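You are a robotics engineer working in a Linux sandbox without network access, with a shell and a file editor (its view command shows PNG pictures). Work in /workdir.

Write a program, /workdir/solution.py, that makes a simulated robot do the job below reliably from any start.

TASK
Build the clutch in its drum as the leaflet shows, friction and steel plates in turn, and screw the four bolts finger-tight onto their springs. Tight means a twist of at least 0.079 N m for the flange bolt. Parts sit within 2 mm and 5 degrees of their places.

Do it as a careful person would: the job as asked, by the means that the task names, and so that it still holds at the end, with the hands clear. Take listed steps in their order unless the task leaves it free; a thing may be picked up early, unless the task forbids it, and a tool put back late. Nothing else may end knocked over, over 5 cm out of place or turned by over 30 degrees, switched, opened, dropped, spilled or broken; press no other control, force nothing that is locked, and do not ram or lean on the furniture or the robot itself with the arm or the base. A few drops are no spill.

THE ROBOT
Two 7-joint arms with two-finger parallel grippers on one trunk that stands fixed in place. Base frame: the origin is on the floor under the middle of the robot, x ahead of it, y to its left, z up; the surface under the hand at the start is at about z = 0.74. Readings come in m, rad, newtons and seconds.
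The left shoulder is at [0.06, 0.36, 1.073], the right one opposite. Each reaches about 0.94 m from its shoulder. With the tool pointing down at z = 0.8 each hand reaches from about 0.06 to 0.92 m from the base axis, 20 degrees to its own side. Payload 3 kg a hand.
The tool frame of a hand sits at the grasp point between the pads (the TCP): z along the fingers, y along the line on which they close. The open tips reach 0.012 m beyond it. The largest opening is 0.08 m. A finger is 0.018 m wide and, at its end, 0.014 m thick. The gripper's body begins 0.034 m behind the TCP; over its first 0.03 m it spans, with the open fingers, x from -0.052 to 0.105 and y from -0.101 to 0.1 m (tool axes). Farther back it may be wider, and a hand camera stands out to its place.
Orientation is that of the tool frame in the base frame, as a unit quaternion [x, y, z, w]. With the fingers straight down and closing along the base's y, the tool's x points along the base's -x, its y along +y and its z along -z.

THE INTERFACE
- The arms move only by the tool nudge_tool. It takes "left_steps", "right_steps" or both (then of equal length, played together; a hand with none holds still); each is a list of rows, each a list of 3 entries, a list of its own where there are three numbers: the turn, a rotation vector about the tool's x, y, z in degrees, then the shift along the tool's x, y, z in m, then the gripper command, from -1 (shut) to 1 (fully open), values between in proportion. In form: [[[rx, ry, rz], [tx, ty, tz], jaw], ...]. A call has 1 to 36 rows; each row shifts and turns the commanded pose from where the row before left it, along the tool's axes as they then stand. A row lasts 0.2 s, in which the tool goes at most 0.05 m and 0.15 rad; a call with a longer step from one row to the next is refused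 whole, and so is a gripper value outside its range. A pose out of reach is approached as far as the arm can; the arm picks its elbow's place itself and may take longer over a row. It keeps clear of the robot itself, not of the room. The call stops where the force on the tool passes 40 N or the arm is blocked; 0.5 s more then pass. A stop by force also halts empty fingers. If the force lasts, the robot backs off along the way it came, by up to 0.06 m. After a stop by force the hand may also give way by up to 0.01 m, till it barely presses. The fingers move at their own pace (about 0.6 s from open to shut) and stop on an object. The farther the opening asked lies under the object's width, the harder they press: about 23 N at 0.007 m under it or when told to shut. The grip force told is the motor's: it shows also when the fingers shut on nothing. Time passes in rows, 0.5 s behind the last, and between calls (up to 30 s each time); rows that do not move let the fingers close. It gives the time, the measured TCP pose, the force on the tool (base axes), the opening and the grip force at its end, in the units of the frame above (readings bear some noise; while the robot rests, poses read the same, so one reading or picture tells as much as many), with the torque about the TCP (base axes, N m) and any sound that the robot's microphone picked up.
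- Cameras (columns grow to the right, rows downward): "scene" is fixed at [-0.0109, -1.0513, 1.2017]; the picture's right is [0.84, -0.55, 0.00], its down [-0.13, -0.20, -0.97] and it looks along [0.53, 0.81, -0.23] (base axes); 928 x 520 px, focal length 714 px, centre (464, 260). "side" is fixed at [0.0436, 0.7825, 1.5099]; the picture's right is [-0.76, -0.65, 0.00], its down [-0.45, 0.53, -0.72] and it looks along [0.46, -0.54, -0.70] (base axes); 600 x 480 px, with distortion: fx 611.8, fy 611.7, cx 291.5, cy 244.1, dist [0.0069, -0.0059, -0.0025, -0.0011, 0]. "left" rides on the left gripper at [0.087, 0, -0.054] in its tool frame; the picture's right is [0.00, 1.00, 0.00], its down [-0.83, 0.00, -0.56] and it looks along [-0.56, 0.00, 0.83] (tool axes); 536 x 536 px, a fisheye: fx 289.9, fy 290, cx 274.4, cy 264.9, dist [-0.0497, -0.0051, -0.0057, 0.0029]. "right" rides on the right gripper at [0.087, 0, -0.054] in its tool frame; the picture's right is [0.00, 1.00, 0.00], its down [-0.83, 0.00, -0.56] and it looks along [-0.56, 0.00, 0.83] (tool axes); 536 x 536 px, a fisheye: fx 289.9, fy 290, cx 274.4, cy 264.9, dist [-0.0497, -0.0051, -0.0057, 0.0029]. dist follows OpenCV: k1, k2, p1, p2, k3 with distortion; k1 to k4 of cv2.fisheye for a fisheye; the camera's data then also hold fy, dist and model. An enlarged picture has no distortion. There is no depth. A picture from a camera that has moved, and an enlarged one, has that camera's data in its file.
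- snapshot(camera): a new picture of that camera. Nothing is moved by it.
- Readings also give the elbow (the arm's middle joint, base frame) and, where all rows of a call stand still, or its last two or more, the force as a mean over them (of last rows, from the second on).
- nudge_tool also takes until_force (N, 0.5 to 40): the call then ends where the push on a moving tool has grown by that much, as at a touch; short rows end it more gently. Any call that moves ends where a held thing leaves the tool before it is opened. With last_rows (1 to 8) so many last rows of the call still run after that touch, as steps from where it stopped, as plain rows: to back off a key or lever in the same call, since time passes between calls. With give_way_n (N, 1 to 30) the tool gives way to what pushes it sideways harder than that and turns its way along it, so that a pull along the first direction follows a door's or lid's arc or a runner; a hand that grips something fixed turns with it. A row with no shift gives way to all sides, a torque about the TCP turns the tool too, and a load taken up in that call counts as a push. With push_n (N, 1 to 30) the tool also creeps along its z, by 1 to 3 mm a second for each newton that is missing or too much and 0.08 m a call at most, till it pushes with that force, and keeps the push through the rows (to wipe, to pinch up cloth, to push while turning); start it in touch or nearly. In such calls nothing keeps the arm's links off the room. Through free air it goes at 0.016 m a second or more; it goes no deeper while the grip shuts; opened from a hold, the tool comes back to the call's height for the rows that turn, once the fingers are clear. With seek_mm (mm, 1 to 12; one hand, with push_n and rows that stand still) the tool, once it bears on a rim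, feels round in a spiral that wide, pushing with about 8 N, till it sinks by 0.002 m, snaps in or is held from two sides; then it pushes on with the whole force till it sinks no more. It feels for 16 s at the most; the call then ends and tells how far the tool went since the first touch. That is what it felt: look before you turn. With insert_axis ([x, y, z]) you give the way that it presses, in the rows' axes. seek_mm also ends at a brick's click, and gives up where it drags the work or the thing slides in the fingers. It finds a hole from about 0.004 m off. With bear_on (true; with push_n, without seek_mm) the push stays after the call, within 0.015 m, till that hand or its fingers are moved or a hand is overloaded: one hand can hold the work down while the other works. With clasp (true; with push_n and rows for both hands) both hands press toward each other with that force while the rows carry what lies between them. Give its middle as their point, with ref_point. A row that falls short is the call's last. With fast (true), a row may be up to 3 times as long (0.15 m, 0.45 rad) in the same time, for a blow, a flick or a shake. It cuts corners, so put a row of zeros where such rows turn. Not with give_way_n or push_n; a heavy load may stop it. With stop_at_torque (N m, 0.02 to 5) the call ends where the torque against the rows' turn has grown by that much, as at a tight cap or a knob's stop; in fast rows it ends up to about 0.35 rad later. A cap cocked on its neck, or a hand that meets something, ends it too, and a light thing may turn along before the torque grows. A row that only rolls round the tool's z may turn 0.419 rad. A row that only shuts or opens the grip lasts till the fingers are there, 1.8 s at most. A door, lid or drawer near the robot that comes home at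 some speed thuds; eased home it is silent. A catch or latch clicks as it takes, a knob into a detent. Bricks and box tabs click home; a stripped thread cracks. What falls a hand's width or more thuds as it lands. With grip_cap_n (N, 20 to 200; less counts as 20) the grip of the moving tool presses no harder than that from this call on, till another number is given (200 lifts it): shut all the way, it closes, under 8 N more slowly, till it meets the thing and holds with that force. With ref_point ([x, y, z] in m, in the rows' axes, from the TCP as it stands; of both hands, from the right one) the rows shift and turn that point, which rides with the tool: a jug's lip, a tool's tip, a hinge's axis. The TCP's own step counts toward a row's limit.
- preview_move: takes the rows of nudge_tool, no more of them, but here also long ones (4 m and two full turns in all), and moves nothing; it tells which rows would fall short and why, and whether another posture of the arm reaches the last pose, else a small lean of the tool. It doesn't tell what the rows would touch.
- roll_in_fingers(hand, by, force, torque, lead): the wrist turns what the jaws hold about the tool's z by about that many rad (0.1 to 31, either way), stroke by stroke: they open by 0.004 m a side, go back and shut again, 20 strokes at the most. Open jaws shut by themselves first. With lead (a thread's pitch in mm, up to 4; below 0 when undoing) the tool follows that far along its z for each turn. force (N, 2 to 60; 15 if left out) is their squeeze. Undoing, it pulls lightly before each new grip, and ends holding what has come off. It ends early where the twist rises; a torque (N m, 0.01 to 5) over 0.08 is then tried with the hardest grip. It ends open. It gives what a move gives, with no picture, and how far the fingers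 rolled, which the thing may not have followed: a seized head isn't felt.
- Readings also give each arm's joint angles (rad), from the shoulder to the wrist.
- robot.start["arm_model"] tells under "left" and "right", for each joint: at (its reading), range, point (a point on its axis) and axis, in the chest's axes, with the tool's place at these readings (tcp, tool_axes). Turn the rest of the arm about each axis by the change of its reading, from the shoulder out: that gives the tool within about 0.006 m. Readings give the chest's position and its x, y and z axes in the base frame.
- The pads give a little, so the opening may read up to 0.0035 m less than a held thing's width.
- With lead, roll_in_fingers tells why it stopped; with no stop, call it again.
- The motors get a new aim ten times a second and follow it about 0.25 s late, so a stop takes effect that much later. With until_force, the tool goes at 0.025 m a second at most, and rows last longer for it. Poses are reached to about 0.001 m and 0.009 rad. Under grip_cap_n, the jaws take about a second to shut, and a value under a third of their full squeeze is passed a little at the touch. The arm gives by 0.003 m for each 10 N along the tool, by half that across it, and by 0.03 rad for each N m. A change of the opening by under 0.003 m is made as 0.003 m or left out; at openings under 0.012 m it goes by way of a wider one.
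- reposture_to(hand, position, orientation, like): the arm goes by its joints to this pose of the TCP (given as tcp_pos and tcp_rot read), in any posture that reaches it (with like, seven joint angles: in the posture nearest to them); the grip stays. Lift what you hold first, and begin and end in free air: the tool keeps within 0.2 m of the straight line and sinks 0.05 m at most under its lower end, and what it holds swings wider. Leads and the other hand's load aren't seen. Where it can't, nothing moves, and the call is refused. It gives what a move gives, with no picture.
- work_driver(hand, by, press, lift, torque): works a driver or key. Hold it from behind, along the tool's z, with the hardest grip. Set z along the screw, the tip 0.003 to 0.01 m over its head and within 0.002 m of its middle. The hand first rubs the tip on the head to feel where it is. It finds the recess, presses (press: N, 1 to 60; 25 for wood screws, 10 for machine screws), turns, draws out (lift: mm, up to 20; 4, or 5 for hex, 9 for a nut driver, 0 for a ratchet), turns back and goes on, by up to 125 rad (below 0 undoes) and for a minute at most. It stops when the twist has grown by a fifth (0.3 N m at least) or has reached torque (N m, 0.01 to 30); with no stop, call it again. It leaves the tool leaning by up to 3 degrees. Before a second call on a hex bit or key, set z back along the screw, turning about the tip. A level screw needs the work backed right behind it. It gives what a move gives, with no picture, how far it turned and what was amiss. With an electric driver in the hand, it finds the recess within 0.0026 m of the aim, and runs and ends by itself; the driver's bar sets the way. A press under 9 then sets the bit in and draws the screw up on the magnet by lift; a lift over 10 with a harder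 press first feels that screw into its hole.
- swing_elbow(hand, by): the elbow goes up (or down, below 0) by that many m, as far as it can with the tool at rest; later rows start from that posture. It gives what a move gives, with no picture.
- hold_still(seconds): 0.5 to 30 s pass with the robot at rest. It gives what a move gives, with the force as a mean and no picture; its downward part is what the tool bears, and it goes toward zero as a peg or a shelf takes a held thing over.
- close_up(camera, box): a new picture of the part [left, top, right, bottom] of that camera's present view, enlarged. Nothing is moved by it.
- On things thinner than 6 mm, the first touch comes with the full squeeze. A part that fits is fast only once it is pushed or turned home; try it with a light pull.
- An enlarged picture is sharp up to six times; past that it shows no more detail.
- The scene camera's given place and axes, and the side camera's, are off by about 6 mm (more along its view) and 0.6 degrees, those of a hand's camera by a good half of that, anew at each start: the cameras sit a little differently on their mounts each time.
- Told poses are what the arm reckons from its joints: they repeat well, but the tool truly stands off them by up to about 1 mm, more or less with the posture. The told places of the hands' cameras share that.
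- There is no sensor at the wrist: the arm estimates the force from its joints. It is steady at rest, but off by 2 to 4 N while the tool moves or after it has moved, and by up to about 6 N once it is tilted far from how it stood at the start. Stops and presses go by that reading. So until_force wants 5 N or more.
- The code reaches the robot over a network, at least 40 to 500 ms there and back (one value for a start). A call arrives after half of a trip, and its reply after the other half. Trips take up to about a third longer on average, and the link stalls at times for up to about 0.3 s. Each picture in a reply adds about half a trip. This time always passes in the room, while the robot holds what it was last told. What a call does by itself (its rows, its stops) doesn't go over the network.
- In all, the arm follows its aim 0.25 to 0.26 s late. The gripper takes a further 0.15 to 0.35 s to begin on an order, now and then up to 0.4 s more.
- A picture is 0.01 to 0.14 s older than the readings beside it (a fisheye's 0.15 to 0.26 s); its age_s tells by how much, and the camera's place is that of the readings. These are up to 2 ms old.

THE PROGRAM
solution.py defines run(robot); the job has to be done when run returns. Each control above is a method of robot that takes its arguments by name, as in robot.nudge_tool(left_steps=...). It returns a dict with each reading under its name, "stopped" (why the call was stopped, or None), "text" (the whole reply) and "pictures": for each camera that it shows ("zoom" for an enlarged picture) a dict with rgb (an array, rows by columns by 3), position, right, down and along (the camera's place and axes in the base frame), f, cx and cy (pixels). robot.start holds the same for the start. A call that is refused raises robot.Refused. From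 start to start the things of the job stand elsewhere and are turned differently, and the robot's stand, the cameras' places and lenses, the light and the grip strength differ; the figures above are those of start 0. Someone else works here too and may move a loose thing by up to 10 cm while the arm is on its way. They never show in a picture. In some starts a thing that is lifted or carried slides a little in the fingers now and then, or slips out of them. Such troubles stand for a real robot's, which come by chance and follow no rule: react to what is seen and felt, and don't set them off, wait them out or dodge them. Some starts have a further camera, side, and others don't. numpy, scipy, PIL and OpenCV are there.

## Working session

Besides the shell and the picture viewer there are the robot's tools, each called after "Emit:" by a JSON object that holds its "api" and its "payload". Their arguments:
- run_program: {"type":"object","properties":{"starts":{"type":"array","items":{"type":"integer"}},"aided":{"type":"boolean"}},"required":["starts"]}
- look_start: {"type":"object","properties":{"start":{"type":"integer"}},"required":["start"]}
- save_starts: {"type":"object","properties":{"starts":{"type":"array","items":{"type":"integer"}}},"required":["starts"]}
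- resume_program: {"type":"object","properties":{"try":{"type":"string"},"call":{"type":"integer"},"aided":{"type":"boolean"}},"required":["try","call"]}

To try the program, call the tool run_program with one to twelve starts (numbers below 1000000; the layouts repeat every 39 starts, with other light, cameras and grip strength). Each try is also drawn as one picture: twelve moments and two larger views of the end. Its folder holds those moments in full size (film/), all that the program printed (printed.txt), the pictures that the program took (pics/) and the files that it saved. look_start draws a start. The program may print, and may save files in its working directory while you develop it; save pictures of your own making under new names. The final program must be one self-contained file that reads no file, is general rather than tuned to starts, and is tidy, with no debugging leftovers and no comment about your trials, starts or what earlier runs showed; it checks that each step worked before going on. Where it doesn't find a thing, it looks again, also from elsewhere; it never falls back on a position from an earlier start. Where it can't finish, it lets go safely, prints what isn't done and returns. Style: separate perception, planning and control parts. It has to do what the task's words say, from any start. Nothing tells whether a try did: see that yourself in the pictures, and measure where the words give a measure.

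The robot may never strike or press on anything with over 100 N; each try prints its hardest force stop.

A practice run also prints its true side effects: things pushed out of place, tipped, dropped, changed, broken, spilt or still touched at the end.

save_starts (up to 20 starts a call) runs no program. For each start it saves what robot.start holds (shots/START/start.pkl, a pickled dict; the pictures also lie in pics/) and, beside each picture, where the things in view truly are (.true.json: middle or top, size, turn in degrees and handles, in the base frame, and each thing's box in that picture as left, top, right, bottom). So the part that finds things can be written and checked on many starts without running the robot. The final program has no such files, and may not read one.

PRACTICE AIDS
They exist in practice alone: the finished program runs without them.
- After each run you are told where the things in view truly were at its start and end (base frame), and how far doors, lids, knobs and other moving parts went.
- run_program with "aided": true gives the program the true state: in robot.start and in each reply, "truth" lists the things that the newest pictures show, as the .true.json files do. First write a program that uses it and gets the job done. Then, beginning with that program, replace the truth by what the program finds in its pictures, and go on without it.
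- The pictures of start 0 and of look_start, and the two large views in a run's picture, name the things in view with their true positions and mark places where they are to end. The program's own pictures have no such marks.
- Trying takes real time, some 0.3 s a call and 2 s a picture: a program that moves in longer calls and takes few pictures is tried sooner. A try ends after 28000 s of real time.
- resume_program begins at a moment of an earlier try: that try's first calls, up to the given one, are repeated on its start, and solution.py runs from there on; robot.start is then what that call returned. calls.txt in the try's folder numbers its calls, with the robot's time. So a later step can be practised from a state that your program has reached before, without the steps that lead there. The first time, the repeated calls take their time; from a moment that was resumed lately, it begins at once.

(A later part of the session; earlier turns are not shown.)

```bash
cd /workdir && cat > summ.py <<'E'
import json,glob,pickle
for s in range(39):
    d=pickle.load(open(f'shots/{s}/start.pkl','rb'))
    T={}
    for f in glob.glob(f'shots/{s}/pics/*.true.json'):
        for t in json.load(open(f))['things']:
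            T[(t['name'],tuple(t.get('centre',t.get('top',[]))))]=t
    print('==',s,list(d['pictures']),d['left_tcp_pos'],d['right_tcp_pos'],d['chest position'], len(T))
    if s<6:
      for k in sorted(T):
        t=T[k]; print('  ',{a:b for a,b in t.items() if a!='box'})
E
python3 summ.py
```

```text
== 0 ['scene', 'right', 'left', 'side'] [0.6403, 0.1875, 1.0603] [0.5551, -0.3098, 1.0562] [-0.0, -0.0001, 1.073] 16
   {'name': 'blue spring', 'centre': [0.425, 0.083, 0.753], 'size': [0.017, 0.016, 0.026], 'yaw': 82.0, 'tilt': 0, 'foot_top_z': [0.74, 0.766]}
   {'name': 'blue spring', 'centre': [0.459, 0.087, 0.753], 'size': [0.017, 0.016, 0.026], 'yaw': -3.0, 'tilt': 0, 'foot_top_z': [0.74, 0.766]}
   {'name': 'blue spring', 'centre': [0.678, 0.032, 0.753], 'size': [0.017, 0.016, 0.026], 'yaw': -164.0, 'tilt': 0, 'foot_top_z': [0.74, 0.766]}
   {'name': 'blue spring', 'centre': [0.693, 0.206, 0.761], 'size': [0.017, 0.016, 0.026], 'yaw': 157.0, 'tilt': 0, 'foot_top_z': [0.748, 0.774]}
   {'name': 'brown friction plate', 'centre': [0.547, 0.416, 0.758], 'size': [0.124, 0.124, 0.003], 'yaw': -97.0, 'tilt': 0, 'foot_top_z': [0.757, 0.76]}
   {'name': 'brown friction plate', 'centre': [0.566, 0.562, 0.758], 'size': [0.124, 0.124, 0.003], 'yaw': -83.0, 'tilt': 0, 'foot_top_z': [0.757, 0.76]}
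   {'name': 'brown friction plate', 'centre': [0.697, 0.396, 0.758], 'size': [0.124, 0.124, 0.003], 'yaw': -69.0, 'tilt': 0, 'foot_top_z': [0.757, 0.76]}
   {'name': 'brown friction plate', 'centre': [0.716, 0.543, 0.758], 'size': [0.124, 0.124, 0.003], 'yaw': -55.0, 'tilt': 0, 'foot_top_z': [0.757, 0.76]}
   {'name': 'flange bolt', 'centre': [0.721, 0.073, 0.762], 'size': [0.018, 0.018, 0.028], 'yaw': 90.0, 'tilt': 0, 'foot_top_z': [0.748, 0.776]}
   {'name': 'flange bolt', 'centre': [0.774, 0.044, 0.754], 'size': [0.018, 0.018, 0.028], 'yaw': 100.0, 'tilt': 0, 'foot_top_z': [0.74, 0.768]}
   {'name': 'lifter pin', 'centre': [0.503, -0.114, 0.753], 'size': [0.017, 0.017, 0.026], 'yaw': 84.0, 'tilt': 0, 'foot_top_z': [0.74, 0.766]}
   {'name': 'splined hub', 'centre': [0.581, 0.235, 0.763], 'size': [0.108, 0.108, 0.047], 'yaw': -86.0, 'tilt': 0, 'foot_top_z': [0.74, 0.787]}
   {'name': 'steel plate', 'centre': [0.606, -0.225, 0.758], 'size': [0.109, 0.109, 0.002], 'yaw': -75.0, 'tilt': 0, 'foot_top_z': [0.757, 0.759]}
   {'name': 'steel plate', 'centre': [0.606, -0.085, 0.758], 'size': [0.109, 0.109, 0.002], 'yaw': -85.0, 'tilt': 0, 'foot_top_z': [0.757, 0.759]}
   {'name': 'steel plate', 'centre': [0.758, -0.085, 0.758], 'size': [0.109, 0.109, 0.002], 'yaw': -65.0, 'tilt': 0, 'foot_top_z': [0.757, 0.759]}
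   {'name': 'webbed pressure plate', 'centre': [0.843, -0.26, 0.758], 'size': [0.108, 0.108, 0.023], 'yaw': -146.0, 'tilt': 7, 'foot_top_z': [0.737, 0.779]}
== 1 ['scene', 'right', 'left', 'side'] [0.5266, 0.1959, 1.0992] [0.5211, -0.1667, 1.1078] [0.0, -0.0, 1.073] 16
   {'name': 'blue spring', 'centre': [0.434, 0.084, 0.753], 'size': [0.017, 0.016, 0.026], 'yaw': 73.0, 'tilt': 0, 'foot_top_z': [0.74, 0.766]}
   {'name': 'blue spring', 'centre': [0.511, 0.007, 0.753], 'size': [0.017, 0.016, 0.026], 'yaw': 151.0, 'tilt': 0, 'foot_top_z': [0.74, 0.766]}
   {'name': 'blue spring', 'centre': [0.758, 0.231, 0.761], 'size': [0.017, 0.016, 0.026], 'yaw': 23.0, 'tilt': 0, 'foot_top_z': [0.748, 0.774]}
   {'name': 'blue spring', 'centre': [0.855, -0.005, 0.753], 'size': [0.017, 0.016, 0.026], 'yaw': 162.0, 'tilt': 0, 'foot_top_z': [0.74, 0.766]}
   {'name': 'brown friction plate', 'centre': [0.605, 0.399, 0.758], 'size': [0.124, 0.124, 0.003], 'yaw': -95.0, 'tilt': 0, 'foot_top_z': [0.757, 0.76]}
   {'name': 'brown friction plate', 'centre': [0.618, 0.546, 0.758], 'size': [0.124, 0.124, 0.003], 'yaw': -81.0, 'tilt': 0, 'foot_top_z': [0.757, 0.76]}
   {'name': 'brown friction plate', 'centre': [0.757, 0.386, 0.758], 'size': [0.124, 0.124, 0.003], 'yaw': -67.0, 'tilt': 0, 'foot_top_z': [0.757, 0.76]}
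   {'name': 'brown friction plate', 'centre': [0.769, 0.534, 0.758], 'size': [0.124, 0.124, 0.003], 'yaw': -53.0, 'tilt': 0, 'foot_top_z': [0.757, 0.76]}
   {'name': 'flange bolt', 'centre': [0.657, 0.144, 0.763], 'size': [0.018, 0.018, 0.028], 'yaw': -176.0, 'tilt': 0, 'foot_top_z': [0.749, 0.777]}
   {'name': 'flange bolt', 'centre': [0.851, 0.053, 0.754], 'size': [0.018, 0.018, 0.028], 'yaw': 22.0, 'tilt': 0, 'foot_top_z': [0.74, 0.768]}
   {'name': 'lifter pin', 'centre': [0.854, 0.273, 0.753], 'size': [0.017, 0.017, 0.026], 'yaw': -73.0, 'tilt': 0, 'foot_top_z': [0.74, 0.766]}
   {'name': 'splined hub', 'centre': [0.48, 0.226, 0.763], 'size': [0.108, 0.108, 0.047], 'yaw': -4.0, 'tilt': 0, 'foot_top_z': [0.74, 0.787]}
   {'name': 'steel plate', 'centre': [0.644, -0.126, 0.758], 'size': [0.109, 0.109, 0.002], 'yaw': -82.0, 'tilt': 0, 'foot_top_z': [0.757, 0.759]}
   {'name': 'steel plate', 'centre': [0.651, -0.267, 0.758], 'size': [0.109, 0.109, 0.002], 'yaw': -72.0, 'tilt': 0, 'foot_top_z': [0.757, 0.759]}
   {'name': 'steel plate', 'centre': [0.795, -0.118, 0.758], 'size': [0.109, 0.109, 0.002], 'yaw': -62.0, 'tilt': 0, 'foot_top_z': [0.757, 0.759]}
   {'name': 'webbed pressure plate', 'centre': [0.802, -0.289, 0.76], 'size': [0.108, 0.108, 0.023], 'yaw': 114.0, 'tilt': 0, 'foot_top_z': [0.749, 0.772]}
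== 2 ['scene', 'right', 'left', 'side'] [0.5474, 0.2659, 1.0161] [0.5024, -0.2055, 1.0879] [0.0, 0.0001, 1.0731] 16
   {'name': 'blue spring', 'centre': [0.481, 0.137, 0.753], 'size': [0.017, 0.016, 0.026], 'yaw': 15.0, 'tilt': 0, 'foot_top_z': [0.74, 0.766]}
   {'name': 'blue spring', 'centre': [0.51, -0.029, 0.753], 'size': [0.017, 0.016, 0.026], 'yaw': -22.0, 'tilt': 0, 'foot_top_z': [0.74, 0.766]}
   {'name': 'blue spring', 'centre': [0.515, 0.174, 0.753], 'size': [0.017, 0.016, 0.026], 'yaw': -178.0, 'tilt': 0, 'foot_top_z': [0.74, 0.766]}
   {'name': 'blue spring', 'centre': [0.541, 0.032, 0.753], 'size': [0.017, 0.016, 0.026], 'yaw': -140.0, 'tilt': 0, 'foot_top_z': [0.74, 0.766]}
   {'name': 'brown friction plate', 'centre': [0.627, 0.55, 0.758], 'size': [0.124, 0.124, 0.003], 'yaw': -71.0, 'tilt': 0, 'foot_top_z': [0.757, 0.76]}
   {'name': 'brown friction plate', 'centre': [0.639, 0.403, 0.758], 'size': [0.124, 0.124, 0.003], 'yaw': -85.0, 'tilt': 0, 'foot_top_z': [0.757, 0.76]}
   {'name': 'brown friction plate', 'centre': [0.778, 0.563, 0.758], 'size': [0.124, 0.124, 0.003], 'yaw': -43.0, 'tilt': 0, 'foot_top_z': [0.757, 0.76]}
   {'name': 'brown friction plate', 'centre': [0.791, 0.416, 0.758], 'size': [0.124, 0.124, 0.003], 'yaw': -57.0, 'tilt': 0, 'foot_top_z': [0.757, 0.76]}
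   {'name': 'flange bolt', 'centre': [0.496, 0.025, 0.754], 'size': [0.018, 0.018, 0.028], 'yaw': -142.0, 'tilt': 0, 'foot_top_z': [0.74, 0.768]}
   {'name': 'flange bolt', 'centre': [0.745, 0.271, 0.754], 'size': [0.018, 0.018, 0.028], 'yaw': -100.0, 'tilt': 0, 'foot_top_z': [0.74, 0.768]}
   {'name': 'lifter pin', 'centre': [0.768, 0.022, 0.753], 'size': [0.017, 0.017, 0.026], 'yaw': 101.0, 'tilt': 0, 'foot_top_z': [0.74, 0.766]}
   {'name': 'splined hub', 'centre': [0.606, 0.226, 0.763], 'size': [0.108, 0.108, 0.047], 'yaw': -92.0, 'tilt': 0, 'foot_top_z': [0.74, 0.787]}
   {'name': 'steel plate', 'centre': [0.629, -0.118, 0.758], 'size': [0.109, 0.109, 0.002], 'yaw': -81.0, 'tilt': 0, 'foot_top_z': [0.757, 0.759]}
   {'name': 'steel plate', 'centre': [0.639, -0.259, 0.758], 'size': [0.109, 0.109, 0.002], 'yaw': -71.0, 'tilt': 0, 'foot_top_z': [0.757, 0.759]}
   {'name': 'steel plate', 'centre': [0.781, -0.108, 0.758], 'size': [0.109, 0.109, 0.002], 'yaw': -61.0, 'tilt': 0, 'foot_top_z': [0.757, 0.759]}
   {'name': 'webbed pressure plate', 'centre': [0.828, -0.309, 0.759], 'size': [0.108, 0.108, 0.023], 'yaw': -143.0, 'tilt': 9, 'foot_top_z': [0.738, 0.781]}
== 3 ['scene', 'right', 'left', 'side'] [0.5333, 0.1609, 1.1092] [0.5178, -0.183, 1.0803] [0.0001, 0.0001, 1.0729] 16
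   {'name': 'blue spring', 'centre': [0.524, 0.051, 0.753], 'size': [0.017, 0.016, 0.026], 'yaw': 3.0, 'tilt': 0, 'foot_top_z': [0.74, 0.766]}
   {'name': 'blue spring', 'centre': [0.631, 0.063, 0.762], 'size': [0.017, 0.016, 0.026], 'yaw': 172.0, 'tilt': 0, 'foot_top_z': [0.749, 0.775]}
   {'name': 'blue spring', 'centre': [0.689, 0.176, 0.748], 'size': [0.017, 0.016, 0.026], 'yaw': -94.0, 'tilt': 90, 'foot_top_z': [0.738, 0.758]}
   {'name': 'blue spring', 'centre': [0.74, 0.223, 0.761], 'size': [0.017, 0.016, 0.026], 'yaw': 53.0, 'tilt': 0, 'foot_top_z': [0.748, 0.774]}
   {'name': 'brown friction plate', 'centre': [0.629, 0.554, 0.758], 'size': [0.124, 0.124, 0.003], 'yaw': -66.0, 'tilt': 0, 'foot_top_z': [0.757, 0.76]}
   {'name': 'brown friction plate', 'centre': [0.654, 0.409, 0.758], 'size': [0.124, 0.124, 0.003], 'yaw': -80.0, 'tilt': 0, 'foot_top_z': [0.757, 0.76]}
   {'name': 'brown friction plate', 'centre': [0.779, 0.58, 0.758], 'size': [0.124, 0.124, 0.003], 'yaw': -38.0, 'tilt': 0, 'foot_top_z': [0.757, 0.76]}
   {'name': 'brown friction plate', 'centre': [0.804, 0.434, 0.758], 'size': [0.124, 0.124, 0.003], 'yaw': -52.0, 'tilt': 0, 'foot_top_z': [0.757, 0.76]}
   {'name': 'flange bolt', 'centre': [0.527, 0.147, 0.754], 'size': [0.018, 0.018, 0.028], 'yaw': 35.0, 'tilt': 0, 'foot_top_z': [0.74, 0.768]}
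   {'name': 'flange bolt', 'centre': [0.837, 0.227, 0.762], 'size': [0.018, 0.018, 0.028], 'yaw': 28.0, 'tilt': 0, 'foot_top_z': [0.748, 0.776]}
   {'name': 'lifter pin', 'centre': [0.785, 0.031, 0.753], 'size': [0.017, 0.017, 0.026], 'yaw': -112.0, 'tilt': 0, 'foot_top_z': [0.74, 0.766]}
   {'name': 'splined hub', 'centre': [0.618, 0.232, 0.763], 'size': [0.108, 0.108, 0.047], 'yaw': -80.0, 'tilt': 0, 'foot_top_z': [0.74, 0.787]}
   {'name': 'steel plate', 'centre': [0.617, -0.266, 0.758], 'size': [0.109, 0.109, 0.002], 'yaw': -77.0, 'tilt': 0, 'foot_top_z': [0.757, 0.759]}
   {'name': 'steel plate', 'centre': [0.621, -0.125, 0.758], 'size': [0.109, 0.109, 0.002], 'yaw': -87.0, 'tilt': 0, 'foot_top_z': [0.757, 0.759]}
   {'name': 'steel plate', 'centre': [0.772, -0.129, 0.758], 'size': [0.109, 0.109, 0.002], 'yaw': -67.0, 'tilt': 0, 'foot_top_z': [0.757, 0.759]}
   {'name': 'webbed pressure plate', 'centre': [0.832, -0.331, 0.758], 'size': [0.108, 0.108, 0.023], 'yaw': -67.0, 'tilt': 7, 'foot_top_z': [0.738, 0.777]}
== 4 ['scene', 'right', 'left', 'side'] [0.6254, 0.2402, 1.0103] [0.4744, -0.2207, 1.0597] [0.0001, 0.0001, 1.073] 16
   {'name': 'blue spring', 'centre': [0.404, 0.059, 0.753], 'size': [0.017, 0.016, 0.026], 'yaw': -96.0, 'tilt': 0, 'foot_top_z': [0.74, 0.766]}
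   {'name': 'blue spring', 'centre': [0.423, -0.091, 0.753], 'size': [0.017, 0.016, 0.026], 'yaw': 130.0, 'tilt': 0, 'foot_top_z': [0.74, 0.766]}
   {'name': 'blue spring', 'centre': [0.444, 0.173, 0.753], 'size': [0.017, 0.016, 0.026], 'yaw': -154.0, 'tilt': 0, 'foot_top_z': [0.74, 0.766]}
   {'name': 'blue spring', 'centre': [0.799, -0.027, 0.753], 'size': [0.017, 0.016, 0.026], 'yaw': 177.0, 'tilt': 0, 'foot_top_z': [0.74, 0.766]}
   {'name': 'brown friction plate', 'centre': [0.606, 0.331, 0.758], 'size': [0.124, 0.124, 0.003], 'yaw': -90.0, 'tilt': 0, 'foot_top_z': [0.757, 0.76]}
   {'name': 'brown friction plate', 'centre': [0.606, 0.479, 0.758], 'size': [0.124, 0.124, 0.003], 'yaw': -76.0, 'tilt': 0, 'foot_top_z': [0.757, 0.76]}
   {'name': 'brown friction plate', 'centre': [0.758, 0.331, 0.758], 'size': [0.124, 0.124, 0.003], 'yaw': -62.0, 'tilt': 0, 'foot_top_z': [0.757, 0.76]}
   {'name': 'brown friction plate', 'centre': [0.758, 0.479, 0.758], 'size': [0.124, 0.124, 0.003], 'yaw': -48.0, 'tilt': 0, 'foot_top_z': [0.757, 0.76]}
   {'name': 'flange bolt', 'centre': [0.493, -0.058, 0.754], 'size': [0.018, 0.018, 0.028], 'yaw': 138.0, 'tilt': 0, 'foot_top_z': [0.74, 0.768]}
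   {'name': 'flange bolt', 'centre': [0.68, -0.023, 0.754], 'size': [0.018, 0.018, 0.028], 'yaw': 128.0, 'tilt': 0, 'foot_top_z': [0.74, 0.768]}
   {'name': 'lifter pin', 'centre': [0.812, -0.016, 0.747], 'size': [0.017, 0.017, 0.026], 'yaw': -86.0, 'tilt': 108, 'foot_top_z': [0.735, 0.759]}
   {'name': 'splined hub', 'centre': [0.575, 0.175, 0.763], 'size': [0.108, 0.108, 0.047], 'yaw': -78.0, 'tilt': 0, 'foot_top_z': [0.74, 0.787]}
   {'name': 'steel plate', 'centre': [0.596, -0.277, 0.758], 'size': [0.109, 0.109, 0.002], 'yaw': -75.0, 'tilt': 0, 'foot_top_z': [0.757, 0.759]}
   {'name': 'steel plate', 'centre': [0.597, -0.136, 0.758], 'size': [0.109, 0.109, 0.002], 'yaw': -85.0, 'tilt': 0, 'foot_top_z': [0.757, 0.759]}
   {'name': 'steel plate', 'centre': [0.749, -0.137, 0.758], 'size': [0.109, 0.109, 0.002], 'yaw': -66.0, 'tilt': 0, 'foot_top_z': [0.757, 0.759]}
   {'name': 'webbed pressure plate', 'centre': [0.78, -0.349, 0.759], 'size': [0.108, 0.108, 0.023], 'yaw': 17.0, 'tilt': 8, 'foot_top_z': [0.739, 0.779]}
== 5 ['scene', 'right', 'left', 'side'] [0.5862, 0.3268, 1.0607] [0.5654, -0.2371, 1.0815] [-0.0001, -0.0001, 1.0728] 16
   {'name': 'blue spring', 'centre': [0.466, 0.201, 0.753], 'size': [0.017, 0.016, 0.026], 'yaw': -165.0, 'tilt': 0, 'foot_top_z': [0.74, 0.766]}
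   {'name': 'blue spring', 'centre': [0.64, 0.101, 0.762], 'size': [0.017, 0.016, 0.026], 'yaw': 97.0, 'tilt': 0, 'foot_top_z': [0.749, 0.775]}
   {'name': 'blue spring', 'centre': [0.751, 0.26, 0.748], 'size': [0.017, 0.016, 0.026], 'yaw': -2.0, 'tilt': 90, 'foot_top_z': [0.737, 0.759]}
   {'name': 'blue spring', 'centre': [0.864, 0.192, 0.761], 'size': [0.017, 0.016, 0.026], 'yaw': -114.0, 'tilt': 0, 'foot_top_z': [0.748, 0.774]}
   {'name': 'brown friction plate', 'centre': [0.656, 0.381, 0.758], 'size': [0.124, 0.124, 0.003], 'yaw': -90.0, 'tilt': 0, 'foot_top_z': [0.757, 0.76]}
   {'name': 'brown friction plate', 'centre': [0.656, 0.529, 0.758], 'size': [0.124, 0.124, 0.003], 'yaw': -76.0, 'tilt': 0, 'foot_top_z': [0.757, 0.76]}
   {'name': 'brown friction plate', 'centre': [0.808, 0.381, 0.758], 'size': [0.124, 0.124, 0.003], 'yaw': -62.0, 'tilt': 0, 'foot_top_z': [0.757, 0.76]}
   {'name': 'brown friction plate', 'centre': [0.808, 0.529, 0.758], 'size': [0.124, 0.124, 0.003], 'yaw': -48.0, 'tilt': 0, 'foot_top_z': [0.757, 0.76]}
   {'name': 'flange bolt', 'centre': [0.518, 0.3, 0.754], 'size': [0.018, 0.018, 0.028], 'yaw': 14.0, 'tilt': 0, 'foot_top_z': [0.74, 0.768]}
   {'name': 'flange bolt', 'centre': [0.662, 0.012, 0.763], 'size': [0.018, 0.018, 0.028], 'yaw': 3.0, 'tilt': 0, 'foot_top_z': [0.749, 0.777]}
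   {'name': 'lifter pin', 'centre': [0.819, 0.038, 0.753], 'size': [0.017, 0.017, 0.026], 'yaw': -102.0, 'tilt': 0, 'foot_top_z': [0.74, 0.766]}
   {'name': 'splined hub', 'centre': [0.632, 0.226, 0.763], 'size': [0.108, 0.108, 0.047], 'yaw': -84.0, 'tilt': 0, 'foot_top_z': [0.74, 0.787]}
   {'name': 'steel plate', 'centre': [0.58, -0.099, 0.758], 'size': [0.109, 0.109, 0.002], 'yaw': -84.0, 'tilt': 0, 'foot_top_z': [0.757, 0.759]}
   {'name': 'steel plate', 'centre': [0.581, -0.24, 0.758], 'size': [0.109, 0.109, 0.002], 'yaw': -74.0, 'tilt': 0, 'foot_top_z': [0.757, 0.759]}
   {'name': 'steel plate', 'centre': [0.732, -0.098, 0.758], 'size': [0.109, 0.109, 0.002], 'yaw': -65.0, 'tilt': 0, 'foot_top_z': [0.757, 0.759]}
   {'name': 'webbed pressure plate', 'centre': [0.816, -0.275, 0.758], 'size': [0.108, 0.108, 0.023], 'yaw': -30.0, 'tilt': 7, 'foot_top_z': [0.738, 0.778]}
== 6 ['scene', 'right', 'left', 'side'] [0.6419, 0.1845, 1.0525] [0.5096, -0.3636, 1.0642] [0.0, 0.0, 1.0731] 16
== 7 ['scene', 'right', 'left', 'side'] [0.4683, 0.3099, 1.0678] [0.6152, -0.1847, 1.0908] [-0.0001, 0.0001, 1.073] 16
== 8 ['scene', 'right', 'left', 'side'] [0.5768, 0.2193, 1.0114] [0.6366, -0.281, 1.0425] [-0.0001, 0.0001, 1.0731] 16
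== 9 ['scene', 'right', 'left', 'side'] [0.5982, 0.2523, 1.0938] [0.5579, -0.3045, 1.0153] [-0.0, -0.0, 1.073] 16
== 10 ['scene', 'right', 'left', 'side'] [0.5609, 0.2844, 1.0863] [0.598, -0.1884, 1.0539] [0.0001, 0.0001, 1.073] 16
== 11 ['scene', 'right', 'left', 'side'] [0.6184, 0.3191, 1.087] [0.488, -0.1637, 1.0455] [-0.0001, 0.0, 1.073] 16
== 12 ['scene', 'right', 'left', 'side'] [0.6134, 0.3164, 1.114] [0.4056, -0.0636, 1.0625] [-0.0002, -0.0001, 1.0731] 16
== 13 ['scene', 'right', 'left', 'side'] [0.4794, 0.3251, 1.0335] [0.5246, -0.1795, 1.0791] [0.0001, 0.0001, 1.0731] 16
== 14 ['scene', 'right', 'left', 'side'] [0.6248, 0.2516, 1.0541] [0.5903, -0.3688, 1.0248] [0.0, -0.0, 1.0731] 16
== 15 ['scene', 'right', 'left', 'side'] [0.5609, 0.1055, 1.0992] [0.5732, -0.3286, 1.1058] [0.0001, -0.0001, 1.0729] 16
== 16 ['scene', 'right', 'left', 'side'] [0.5841, 0.2925, 1.0297] [0.5031, -0.1929, 1.0701] [0.0001, 0.0001, 1.073] 16
== 17 ['scene', 'right', 'left', 'side'] [0.5312, 0.2347, 1.0179] [0.5713, -0.2696, 1.0917] [-0.0, -0.0001, 1.073] 16
== 18 ['scene', 'right', 'left', 'side'] [0.5621, 0.3038, 1.1134] [0.56, -0.2219, 1.008] [-0.0001, -0.0001, 1.073] 16
== 19 ['scene', 'right', 'left', 'side'] [0.5704, 0.2446, 1.0782] [0.4937, -0.235, 1.0933] [0.0002, -0.0001, 1.073] 16
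== 20 ['scene', 'right', 'left', 'side'] [0.6044, 0.3485, 1.0667] [0.4969, -0.1988, 1.0526] [0.0002, 0.0002, 1.0729] 16
== 21 ['scene', 'right', 'left', 'side'] [0.4895, 0.233, 1.1111] [0.5145, -0.1527, 1.0805] [-0.0001, -0.0001, 1.073] 16
== 22 ['scene', 'right', 'left', 'side'] [0.4654, 0.2536, 1.0709] [0.5224, -0.177, 1.0991] [-0.0, -0.0, 1.073] 16
== 23 ['scene', 'right', 'left', 'side'] [0.5356, 0.3908, 1.0567] [0.5241, -0.1773, 1.0646] [-0.0001, 0.0, 1.0729] 16
== 24 ['scene', 'right', 'left', 'side'] [0.5465, 0.4094, 1.0289] [0.6383, -0.1726, 1.114] [0.0001, -0.0001, 1.073] 16
== 25 ['scene', 'right', 'left', 'side'] [0.5199, 0.2893, 1.1136] [0.5536, -0.2197, 1.0486] [-0.0002, -0.0001, 1.0731] 16
== 26 ['scene', 'right', 'left', 'side'] [0.6229, 0.2708, 1.0694] [0.5985, -0.2507, 1.0916] [-0.0, 0.0, 1.073] 16
== 27 ['scene', 'right', 'left', 'side'] [0.5046, 0.307, 1.0111] [0.5027, -0.1054, 1.0781] [0.0002, 0.0003, 1.073] 16
== 28 ['scene', 'right', 'left', 'side'] [0.5515, 0.3463, 1.0943] [0.5902, -0.221, 1.114] [0.0, 0.0, 1.0731] 16
== 29 ['scene', 'right', 'left', 'side'] [0.624, 0.2033, 1.0287] [0.5792, -0.3073, 1.0929] [0.0001, -0.0002, 1.073] 16
== 30 ['scene', 'right', 'left', 'side'] [0.4598, 0.2807, 1.0843] [0.5941, -0.1783, 1.0803] [-0.0001, -0.0, 1.073] 16
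== 31 ['scene', 'right', 'left', 'side'] [0.5195, 0.4231, 1.0671] [0.6041, -0.1642, 1.0502] [-0.0, 0.0, 1.073] 16
== 32 ['scene', 'right', 'left', 'side'] [0.6194, 0.3162, 1.0873] [0.6036, -0.1516, 1.0855] [0.0, -0.0, 1.073] 16
== 33 ['scene', 'right', 'left', 'side'] [0.4927, 0.1826, 1.1159] [0.6077, -0.2858, 1.0939] [0.0001, -0.0, 1.0731] 16
== 34 ['scene', 'right', 'left', 'side'] [0.4856, 0.3661, 1.0374] [0.5531, -0.1536, 1.0669] [0.0, 0.0, 1.0732] 16
== 35 ['scene', 'right', 'left', 'side'] [0.5184, 0.2367, 1.0368] [0.5954, -0.2444, 1.0475] [0.0001, -0.0001, 1.0732] 16
== 36 ['scene', 'right', 'left', 'side'] [0.5125, 0.229, 1.0505] [0.6379, -0.2846, 1.0594] [-0.0001, 0.0002, 1.073] 16
== 37 ['scene', 'right', 'left', 'side'] [0.5926, 0.1461, 1.0607] [0.5363, -0.2815, 1.0229] [0.0001, -0.0001, 1.073] 16
== 38 ['scene', 'right', 'left', 'side'] [0.586, 0.2721, 1.0098] [0.5721, -0.1869, 1.0786] [0.0001, -0.0001, 1.073] 16
```

```bash
cd /workdir && python3 -c "
from PIL import Image
for k in range(4):
    W=Image.new('RGB',(536*4,536*3))
    for i in range(6):
        s=k*6+i
        for j,c in enumerate(['right','left']):
            W.paste(Image.open(f'shots/{s}/pics/000_{c}.png'),((i%2*2+j)*536,i//2*536))
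    W.save(f'/tmp/m{k}.png')
"
```

```text
(no output)
```

View /tmp/m0.png

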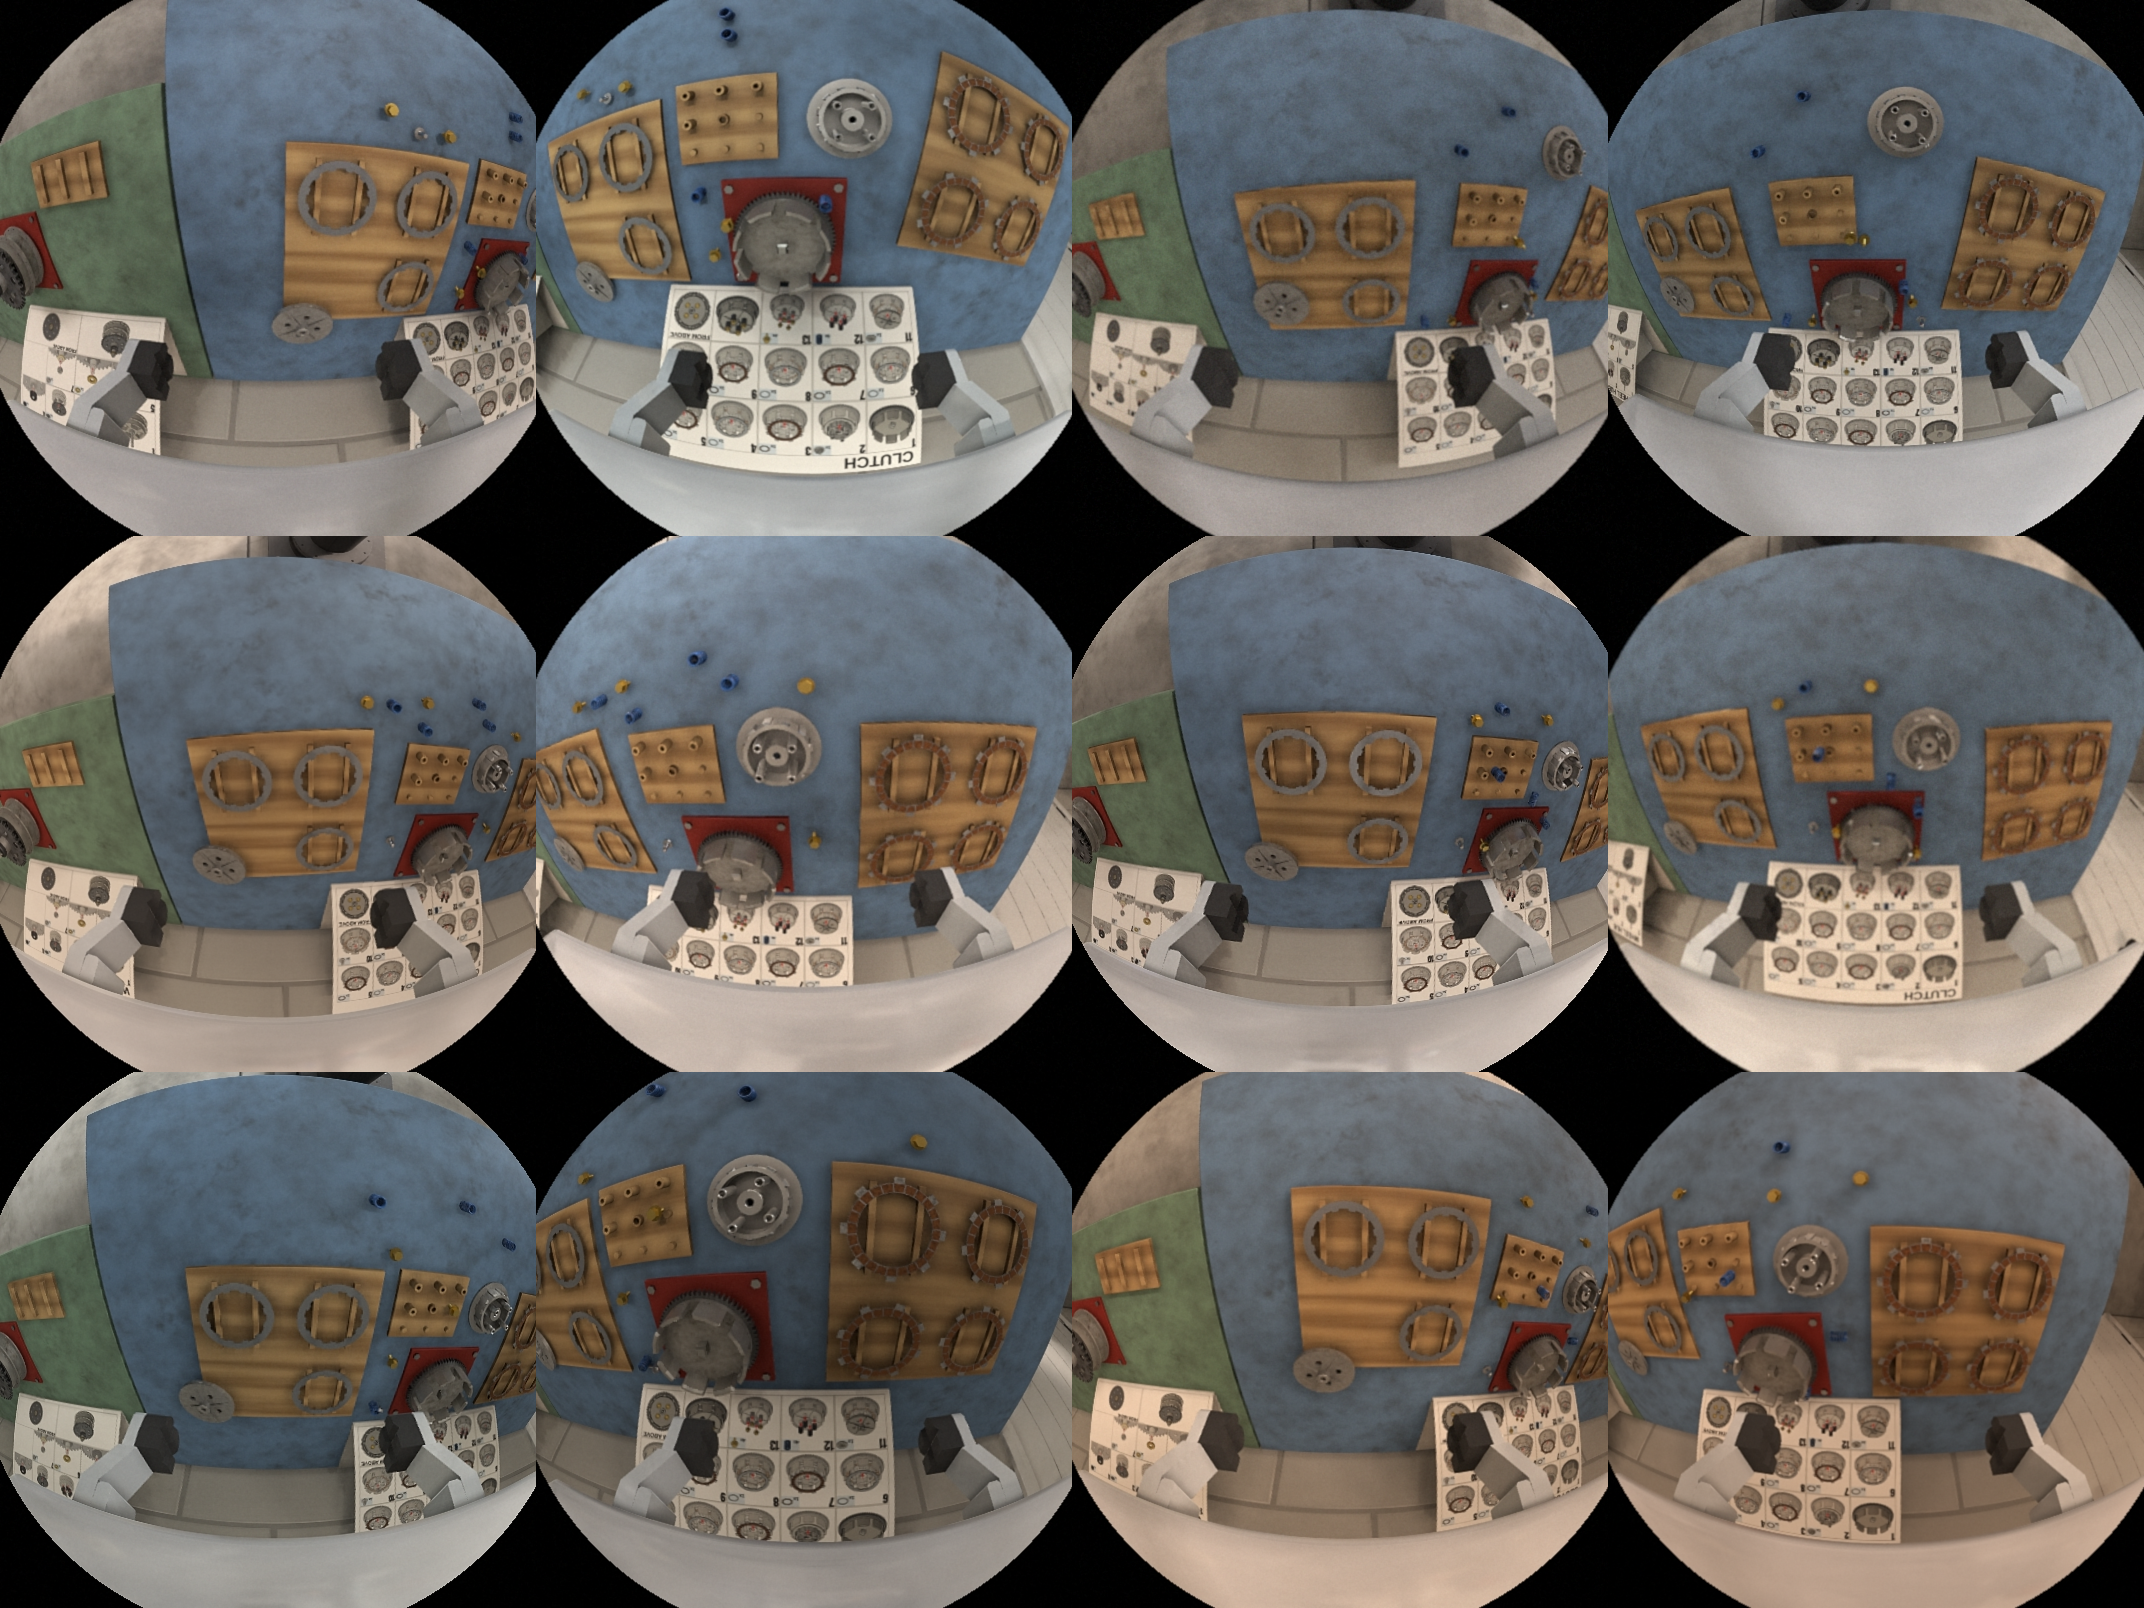

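```bash
cd /workdir && cat > summ.py <<'E'
import json,glob,pickle
for s in range(39):
    T={}
    for f in glob.glob(f'shots/{s}/pics/*.true.json'):
        for t in json.load(open(f))['things']:
            T[(t['name'],tuple(t.get('centre',t.get('top',[]))))]=t
    o=[]
    for k in sorted(T):
        t=T[k]
        n=t['name'].split()[-1] if 'plate' not in t['name'] else t['name'][:3]
        if n in('bro','ste') and t['tilt']==0 and abs(t['centre'][2]-.758)<.0015: continue
        c=t['centre']
        o.append(f"{n[:3]}({c[0]*1000:.0f},{c[1]*1000:.0f},{c[2]*1000-740:.0f}{'|T%d'%t['tilt'] if t['tilt'] else ''})")
    print(s,' '.join(o))
E
python3 summ.py
cat > solution.py <<'E'
import numpy as np, pickle
from scipy.spatial.transform import Rotation as Ro
def run(robot):
    st=robot.start
    for box in ([20,0,270,170],):
        r=robot.close_up(camera='side',box=box)
    print(r['text']); print({k:v for k,v in r['pictures']['zoom'].items() if k!='rgb'}, r['pictures']['zoom']['rgb'].shape)
    for box in ([120,280,400,480],[300,380,390,470],[210,380,300,470],[130,380,220,470],[300,285,390,375],[210,285,300,375],[130,285,220,375],[175,165,320,300],[265,70,365,170]):
        r=robot.close_up(camera='left',box=box)
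        print({k:v for k,v in r['pictures']['zoom'].items() if k!='rgb'}, r['pictures']['zoom']['rgb'].shape)
    print(r['text'])
    r=robot.nudge_tool(left_steps=[[[0,0,0],[0,0,0.01],1]])
    print(r['text']); print(list(r['pictures'])); print(list(r))
    print(r.get('truth'))
E
```

```text
0 spr(425,83,13) spr(459,87,13) spr(678,32,13) spr(693,206,21) bol(721,73,22) bol(774,44,14) pin(503,-114,13) hub(581,235,23) web(843,-260,18|T7)
1 spr(434,84,13) spr(511,7,13) spr(758,231,21) spr(855,-5,13) bol(657,144,23) bol(851,53,14) pin(854,273,13) hub(480,226,23) web(802,-289,20)
2 spr(481,137,13) spr(510,-29,13) spr(515,174,13) spr(541,32,13) bol(496,25,14) bol(745,271,14) pin(768,22,13) hub(606,226,23) web(828,-309,19|T9)
3 spr(524,51,13) spr(631,63,22) spr(689,176,8|T90) spr(740,223,21) bol(527,147,14) bol(837,227,22) pin(785,31,13) hub(618,232,23) web(832,-331,18|T7)
4 spr(404,59,13) spr(423,-91,13) spr(444,173,13) spr(799,-27,13) bol(493,-58,14) bol(680,-23,14) pin(812,-16,7|T108) hub(575,175,23) web(780,-349,19|T8)
5 spr(466,201,13) spr(640,101,22) spr(751,260,8|T90) spr(864,192,21) bol(518,300,14) bol(662,12,23) pin(819,38,13) hub(632,226,23) web(816,-275,18|T7)
6 spr(387,35,13) spr(464,116,13) spr(471,75,13) spr(803,123,21) bol(449,-81,14) bol(820,-83,14) pin(649,20,13) hub(575,125,23) web(748,-366,20)
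7 spr(647,170,13) spr(667,126,13) spr(723,380,13) spr(730,129,13) bol(471,305,14) bol(562,187,23) pin(488,210,13) hub(568,338,23) web(828,-185,17|T6)
8 spr(466,59,13) spr(482,282,13) spr(672,-32,13) spr(798,41,21) bol(470,-183,14) bol(809,-33,14) pin(697,203,13) hub(575,175,23) web(784,-320,20|T8)
9 spr(429,197,13) spr(666,5,13) spr(726,-35,13) spr(788,206,8|T90) bol(481,318,14) bol(499,-10,14) pin(497,-131,13) hub(581,190,23) web(820,-310,19|T8)
10 spr(424,35,13) spr(624,171,22) spr(681,258,21) spr(706,133,21) bol(619,46,12|T39) bol(808,147,22) pin(799,274,21) hub(528,276,23) web(780,-214,20)
11 spr(506,129,13) spr(743,304,13) spr(804,306,8|T90) spr(834,127,21) bol(544,403,14) bol(716,197,22) pin(697,118,10|T77) hub(617,270,23) web(782,-272,18|T8)
12 spr(452,460,13) spr(479,87,13) spr(668,151,13) spr(668,266,21) bol(694,367,14) bol(786,123,14) pin(741,329,21) hub(551,329,23) web(766,-220,19|T9)
13 spr(472,265,13) spr(507,-59,13) spr(676,106,22) spr(861,80,13) bol(506,158,14) bol(623,55,12|T39) pin(529,257,13) hub(627,282,23) web(832,-203,20)
14 spr(458,-57,13) spr(661,219,13) spr(695,-12,13) spr(705,29,21) bol(489,357,14) bol(811,5,14) pin(775,175,21) hub(581,194,23) web(817,-298,20)
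15 spr(500,73,13) spr(544,58,13) spr(558,-49,8|T90) spr(854,-38,13) bol(773,3,14) bol(845,166,22) pin(586,51,22) hub(555,184,23) web(797,-368,20)
16 spr(476,62,13) spr(553,238,13) spr(748,66,13) spr(793,67,13) bol(684,106,14) bol(785,125,22) pin(631,63,22) hub(444,236,23) web(798,-251,18|T7)
17 spr(509,26,13) spr(534,289,13) spr(642,71,22) spr(836,30,21) bol(735,-7,14) bol(795,5,14) pin(524,-91,13) hub(617,177,23) web(823,-304,20)
18 spr(623,305,13) spr(638,267,13) spr(740,80,13) spr(843,84,13) bol(527,47,14) bol(783,80,14) pin(756,276,21) hub(485,219,23) web(802,-240,20)
19 spr(478,257,13) spr(504,296,13) spr(556,34,22) spr(750,43,8|T90) bol(525,-45,14) bol(841,238,14) pin(737,266,13) hub(593,235,23) web(793,-220,20)
20 spr(473,62,13) spr(546,110,13) spr(861,85,13) spr(912,327,13) bol(585,-134,14) bol(710,155,23) pin(561,247,13) hub(675,275,23) web(851,-231,20)
21 spr(490,170,13) spr(523,289,13) spr(724,197,21) spr(787,12,13) bol(520,-93,14) bol(525,80,14) pin(669,18,22) hub(624,227,23) web(826,-306,18|T7)
22 spr(446,78,13) spr(526,277,13) spr(542,216,13) spr(773,74,21) bol(494,43,14) bol(741,248,14) pin(497,111,13) hub(637,256,23) web(891,-248,19|T8)
23 spr(443,161,13) spr(744,66,13) spr(792,116,21) spr(806,80,13) bol(470,311,14) bol(725,278,22) pin(678,101,13) hub(570,274,23) web(752,-282,17|T6)
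24 spr(477,157,13) spr(482,221,13) spr(682,386,13) spr(783,332,21) bol(729,326,22) bol(816,286,22) pin(800,192,21) hub(560,351,23) web(771,-154,20)
25 spr(484,84,13) spr(768,76,21) spr(776,258,13) spr(812,272,13) bol(533,90,14) bol(636,102,23) pin(534,-123,13) hub(605,234,23) web(796,-338,18|T7)
26 spr(468,291,13) spr(663,3,13) spr(768,40,13) spr(810,2,13) bol(530,-5,7|T68) bol(804,204,22) pin(675,51,13) hub(575,225,23) web(803,-307,18|T7)
27 spr(464,533,13) spr(516,223,22) spr(680,307,21) spr(760,370,13) bol(477,137,14) bol(660,154,14) pin(448,239,13) hub(562,328,23) web(736,-208,19|T8)
28 spr(415,330,13) spr(562,122,22) spr(683,189,21) spr(784,128,13) bol(438,194,14) bol(461,301,14) pin(614,196,22) hub(559,333,23) web(799,-187,19|T8)
29 spr(573,42,22) spr(679,251,13) spr(719,277,13) spr(766,75,21) bol(528,-59,14) bol(530,37,14) pin(863,39,13) hub(498,237,23) web(879,-296,17|T6)
30 spr(431,70,13) spr(453,-18,13) spr(473,40,13) spr(838,76,13) bol(545,461,14) bol(783,107,14) pin(825,308,13) hub(492,325,23) web(828,-215,20)
31 spr(487,390,13) spr(535,97,13) spr(693,263,8|T90) spr(775,307,8|T90) bol(521,-55,14) bol(832,316,14) pin(716,193,21) hub(625,275,23) web(841,-209,20)
32 spr(499,56,13) spr(630,172,22) spr(692,306,8|T90) spr(754,82,13) bol(641,126,14) bol(750,276,22) pin(504,-59,13) hub(564,291,23) web(811,-232,18|T7)
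33 spr(522,-17,13) spr(536,178,13) spr(739,206,21) spr(811,257,8|T90) bol(657,67,23) bol(715,152,22) pin(762,254,13) hub(625,225,23) web(786,-232,20)
34 spr(428,17,13) spr(484,57,13) spr(660,306,13) spr(703,318,13) bol(493,165,14) bol(787,110,14) pin(459,207,13) hub(554,271,23) web(727,-191,20)
35 spr(434,133,13) spr(691,193,21) spr(781,362,13) spr(808,131,13) bol(471,336,14) bol(505,-11,14) pin(442,206,13) hub(575,325,23) web(783,-179,20)
36 spr(450,6,13) spr(632,5,22) spr(735,6,13) spr(814,41,21) bol(457,-110,14) bol(489,-39,14) pin(726,220,13) hub(581,173,23) web(814,-323,20|T9)
37 spr(518,74,13) spr(534,221,13) spr(605,108,22) spr(790,45,8|T90) bol(496,-22,14) bol(835,25,14) pin(729,86,21) hub(625,225,23) web(838,-282,20)
38 spr(624,241,13) spr(643,303,13) spr(779,315,13) spr(804,98,8|T90) bol(456,115,14) bol(687,319,14) pin(493,-79,13) hub(532,281,23) web(781,-195,20)
```

Emit:
{"api": "run_program", "payload": {"starts": [0], "aided": true}}

```text
start 0: the program ran to its end; ended at 5 s after 11 calls; force stops 0; side effects: none; picture: runs/003_start0/film.png
truly, at the start (base frame, m): splined hub middle [0.581, 0.235, 0.763], turned -86.0 degrees; brown friction plate middle [0.547, 0.416, 0.758], turned -97.0 degrees; steel plate middle [0.606, -0.085, 0.758], turned -85.0 degrees; brown friction plate middle [0.566, 0.562, 0.758], turned -83.0 degrees; steel plate middle [0.606, -0.225, 0.758], turned -75.0 degrees; brown friction plate middle [0.697, 0.396, 0.758], turned -69.0 degrees; steel plate middle [0.758, -0.085, 0.758], turned -65.0 degrees; brown friction plate middle [0.716, 0.543, 0.758], turned -55.0 degrees; webbed pressure plate middle [0.843, -0.26, 0.758], turned -146.0 degrees; lifter pin middle [0.503, -0.114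, 0.753], turned 84.0 degrees; blue spring middle [0.693, 0.206, 0.761], turned 157.0 degrees; blue spring middle [0.425, 0.083, 0.753], turned 82.0 degrees; blue spring middle [0.678, 0.032, 0.753], turned -164.0 degrees; blue spring middle [0.459, 0.087, 0.753], turned -3.0 degrees; flange bolt middle [0.774, 0.044, 0.754], turned 100.0 degrees; flange bolt middle [0.721, 0.073, 0.762], turned 90.0 degrees
truly, at the end (base frame, m): splined hub middle [0.581, 0.235, 0.763], turned -86.0 degrees; brown friction plate middle [0.547, 0.416, 0.758], turned -97.0 degrees; steel plate middle [0.606, -0.085, 0.758], turned -85.0 degrees; brown friction plate middle [0.566, 0.562, 0.758], turned -83.0 degrees; steel plate middle [0.606, -0.225, 0.758], turned -75.0 degrees; brown friction plate middle [0.697, 0.396, 0.758], turned -69.0 degrees; steel plate middle [0.758, -0.085, 0.758], turned -65.0 degrees; brown friction plate middle [0.716, 0.543, 0.758], turned -55.0 degrees; webbed pressure plate middle [0.843, -0.26, 0.758], turned -146.0 degrees; lifter pin middle [0.503, -0.114, 0.753], turned 84.0 degrees; blue spring middle [0.693, 0.206, 0.761], turned 157.0 degrees; blue spring middle [0.425, 0.083, 0.753], turned 82.0 degrees; blue spring middle [0.678, 0.032, 0.753], turned -164.0 degrees; blue spring middle [0.459, 0.087, 0.753], turned -3.0 degrees; flange bolt middle [0.774, 0.044, 0.754], turned 100.0 degrees; flange bolt middle [0.721, 0.073, 0.762], turned 90.0 degrees
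ght_grasp_force', 'right_joint angles', 'right_elbow', "left joints allow a turn about the tool's z of", 'chest position', 'chest axes', 'truth', 'pictures']
[{'name': 'splined hub', 'centre': [0.581, 0.235, 0.763], 'size': [0.108, 0.108, 0.047], 'yaw': -86.0, 'tilt': 0, 'foot_top_z': [0.74, 0.787]}, {'name': 'brown friction plate', 'centre': [0.547, 0.416, 0.758], 'size': [0.124, 0.124, 0.003], 'yaw': -97.0, 'tilt': 0, 'foot_top_z': [0.757, 0.76]}, {'name': 'steel plate', 'centre': [0.606, -0.085, 0.758], 'size': [0.109, 0.109, 0.002], 'yaw': -85.0, 'tilt': 0, 'foot_top_z': [0.757, 0.759]}, {'name': 'brown friction plate', 'centre': [0.566, 0.562, 0.758], 'size': [0.124, 0.124, 0.003], 'yaw': -83.0, 'tilt': 0, 'foot_top_z': [0.757, 0.76]}, {'name': 'steel plate', 'centre': [0.606, -0.225, 0.758], 'size': [0.109, 0.109, 0.002], 'yaw': -75.0, 'tilt': 0, 'foot_top_z': [0.757, 0.759]}, {'name': 'brown friction plate', 'centre': [0.697, 0.396, 0.758], 'size': [0.124, 0.124, 0.003], 'yaw': -69.0, 'tilt': 0, 'foot_top_z': [0.757, 0.76]}, {'name': 'steel plate', 'centre': [0.758, -0.085, 0.758], 'size': [0.109, 0.109, 0.002], 'yaw': -65.0, 'tilt': 0, 'foot_top_z': [0.757, 0.759]}, {'name': 'brown friction plate', 'centre': [0.716, 0.543, 0.758], 'size': [0.124, 0.124, 0.003], 'yaw': -55.0, 'tilt': 0, 'foot_top_z': [0.757, 0.76]}, {'name': 'webbed pressure plate', 'centre': [0.843, -0.26, 0.758], 'size': [0.108, 0.108, 0.023], 'yaw': -146.0, 'tilt': 7, 'foot_top_z': [0.737, 0.779]}, {'name': 'lifter pin', 'centre': [0.503, -0.114, 0.753], 'size': [0.017, 0.017, 0.026], 'yaw': 84.0, 'tilt': 0, 'foot_top_z': [0.74, 0.766]}, {'name': 'blue spring', 'centre': [0.693, 0.206, 0.761], 'size': [0.017, 0.016, 0.026], 'yaw': 157.0, 'tilt': 0, 'foot_top_z': [0.748, 0.774]}, {'name': 'blue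 spring', 'centre': [0.425, 0.083, 0.753], 'size': [0.017, 0.016, 0.026], 'yaw': 82.0, 'tilt': 0, 'foot_top_z': [0.74, 0.766]}, {'name': 'blue spring', 'centre': [0.678, 0.032, 0.753], 'size': [0.017, 0.016, 0.026], 'yaw': -164.0, 'tilt': 0, 'foot_top_z': [0.74, 0.766]}, {'name': 'blue spring', 'centre': [0.459, 0.087, 0.753], 'size': [0.017, 0.016, 0.026], 'yaw': -3.0, 'tilt': 0, 'foot_top_z': [0.74, 0.766]}, {'name': 'flange bolt', 'centre': [0.774, 0.044, 0.754], 'size': [0.018, 0.018, 0.028], 'yaw': 100.0, 'tilt': 0, 'foot_top_z': [0.74, 0.768]}, {'name': 'flange bolt', 'centre': [0.721, 0.073, 0.762], 'size': [0.018, 0.018, 0.028], 'yaw': 90.0, 'tilt': 0, 'foot_top_z': [0.748, 0.776]}]
```

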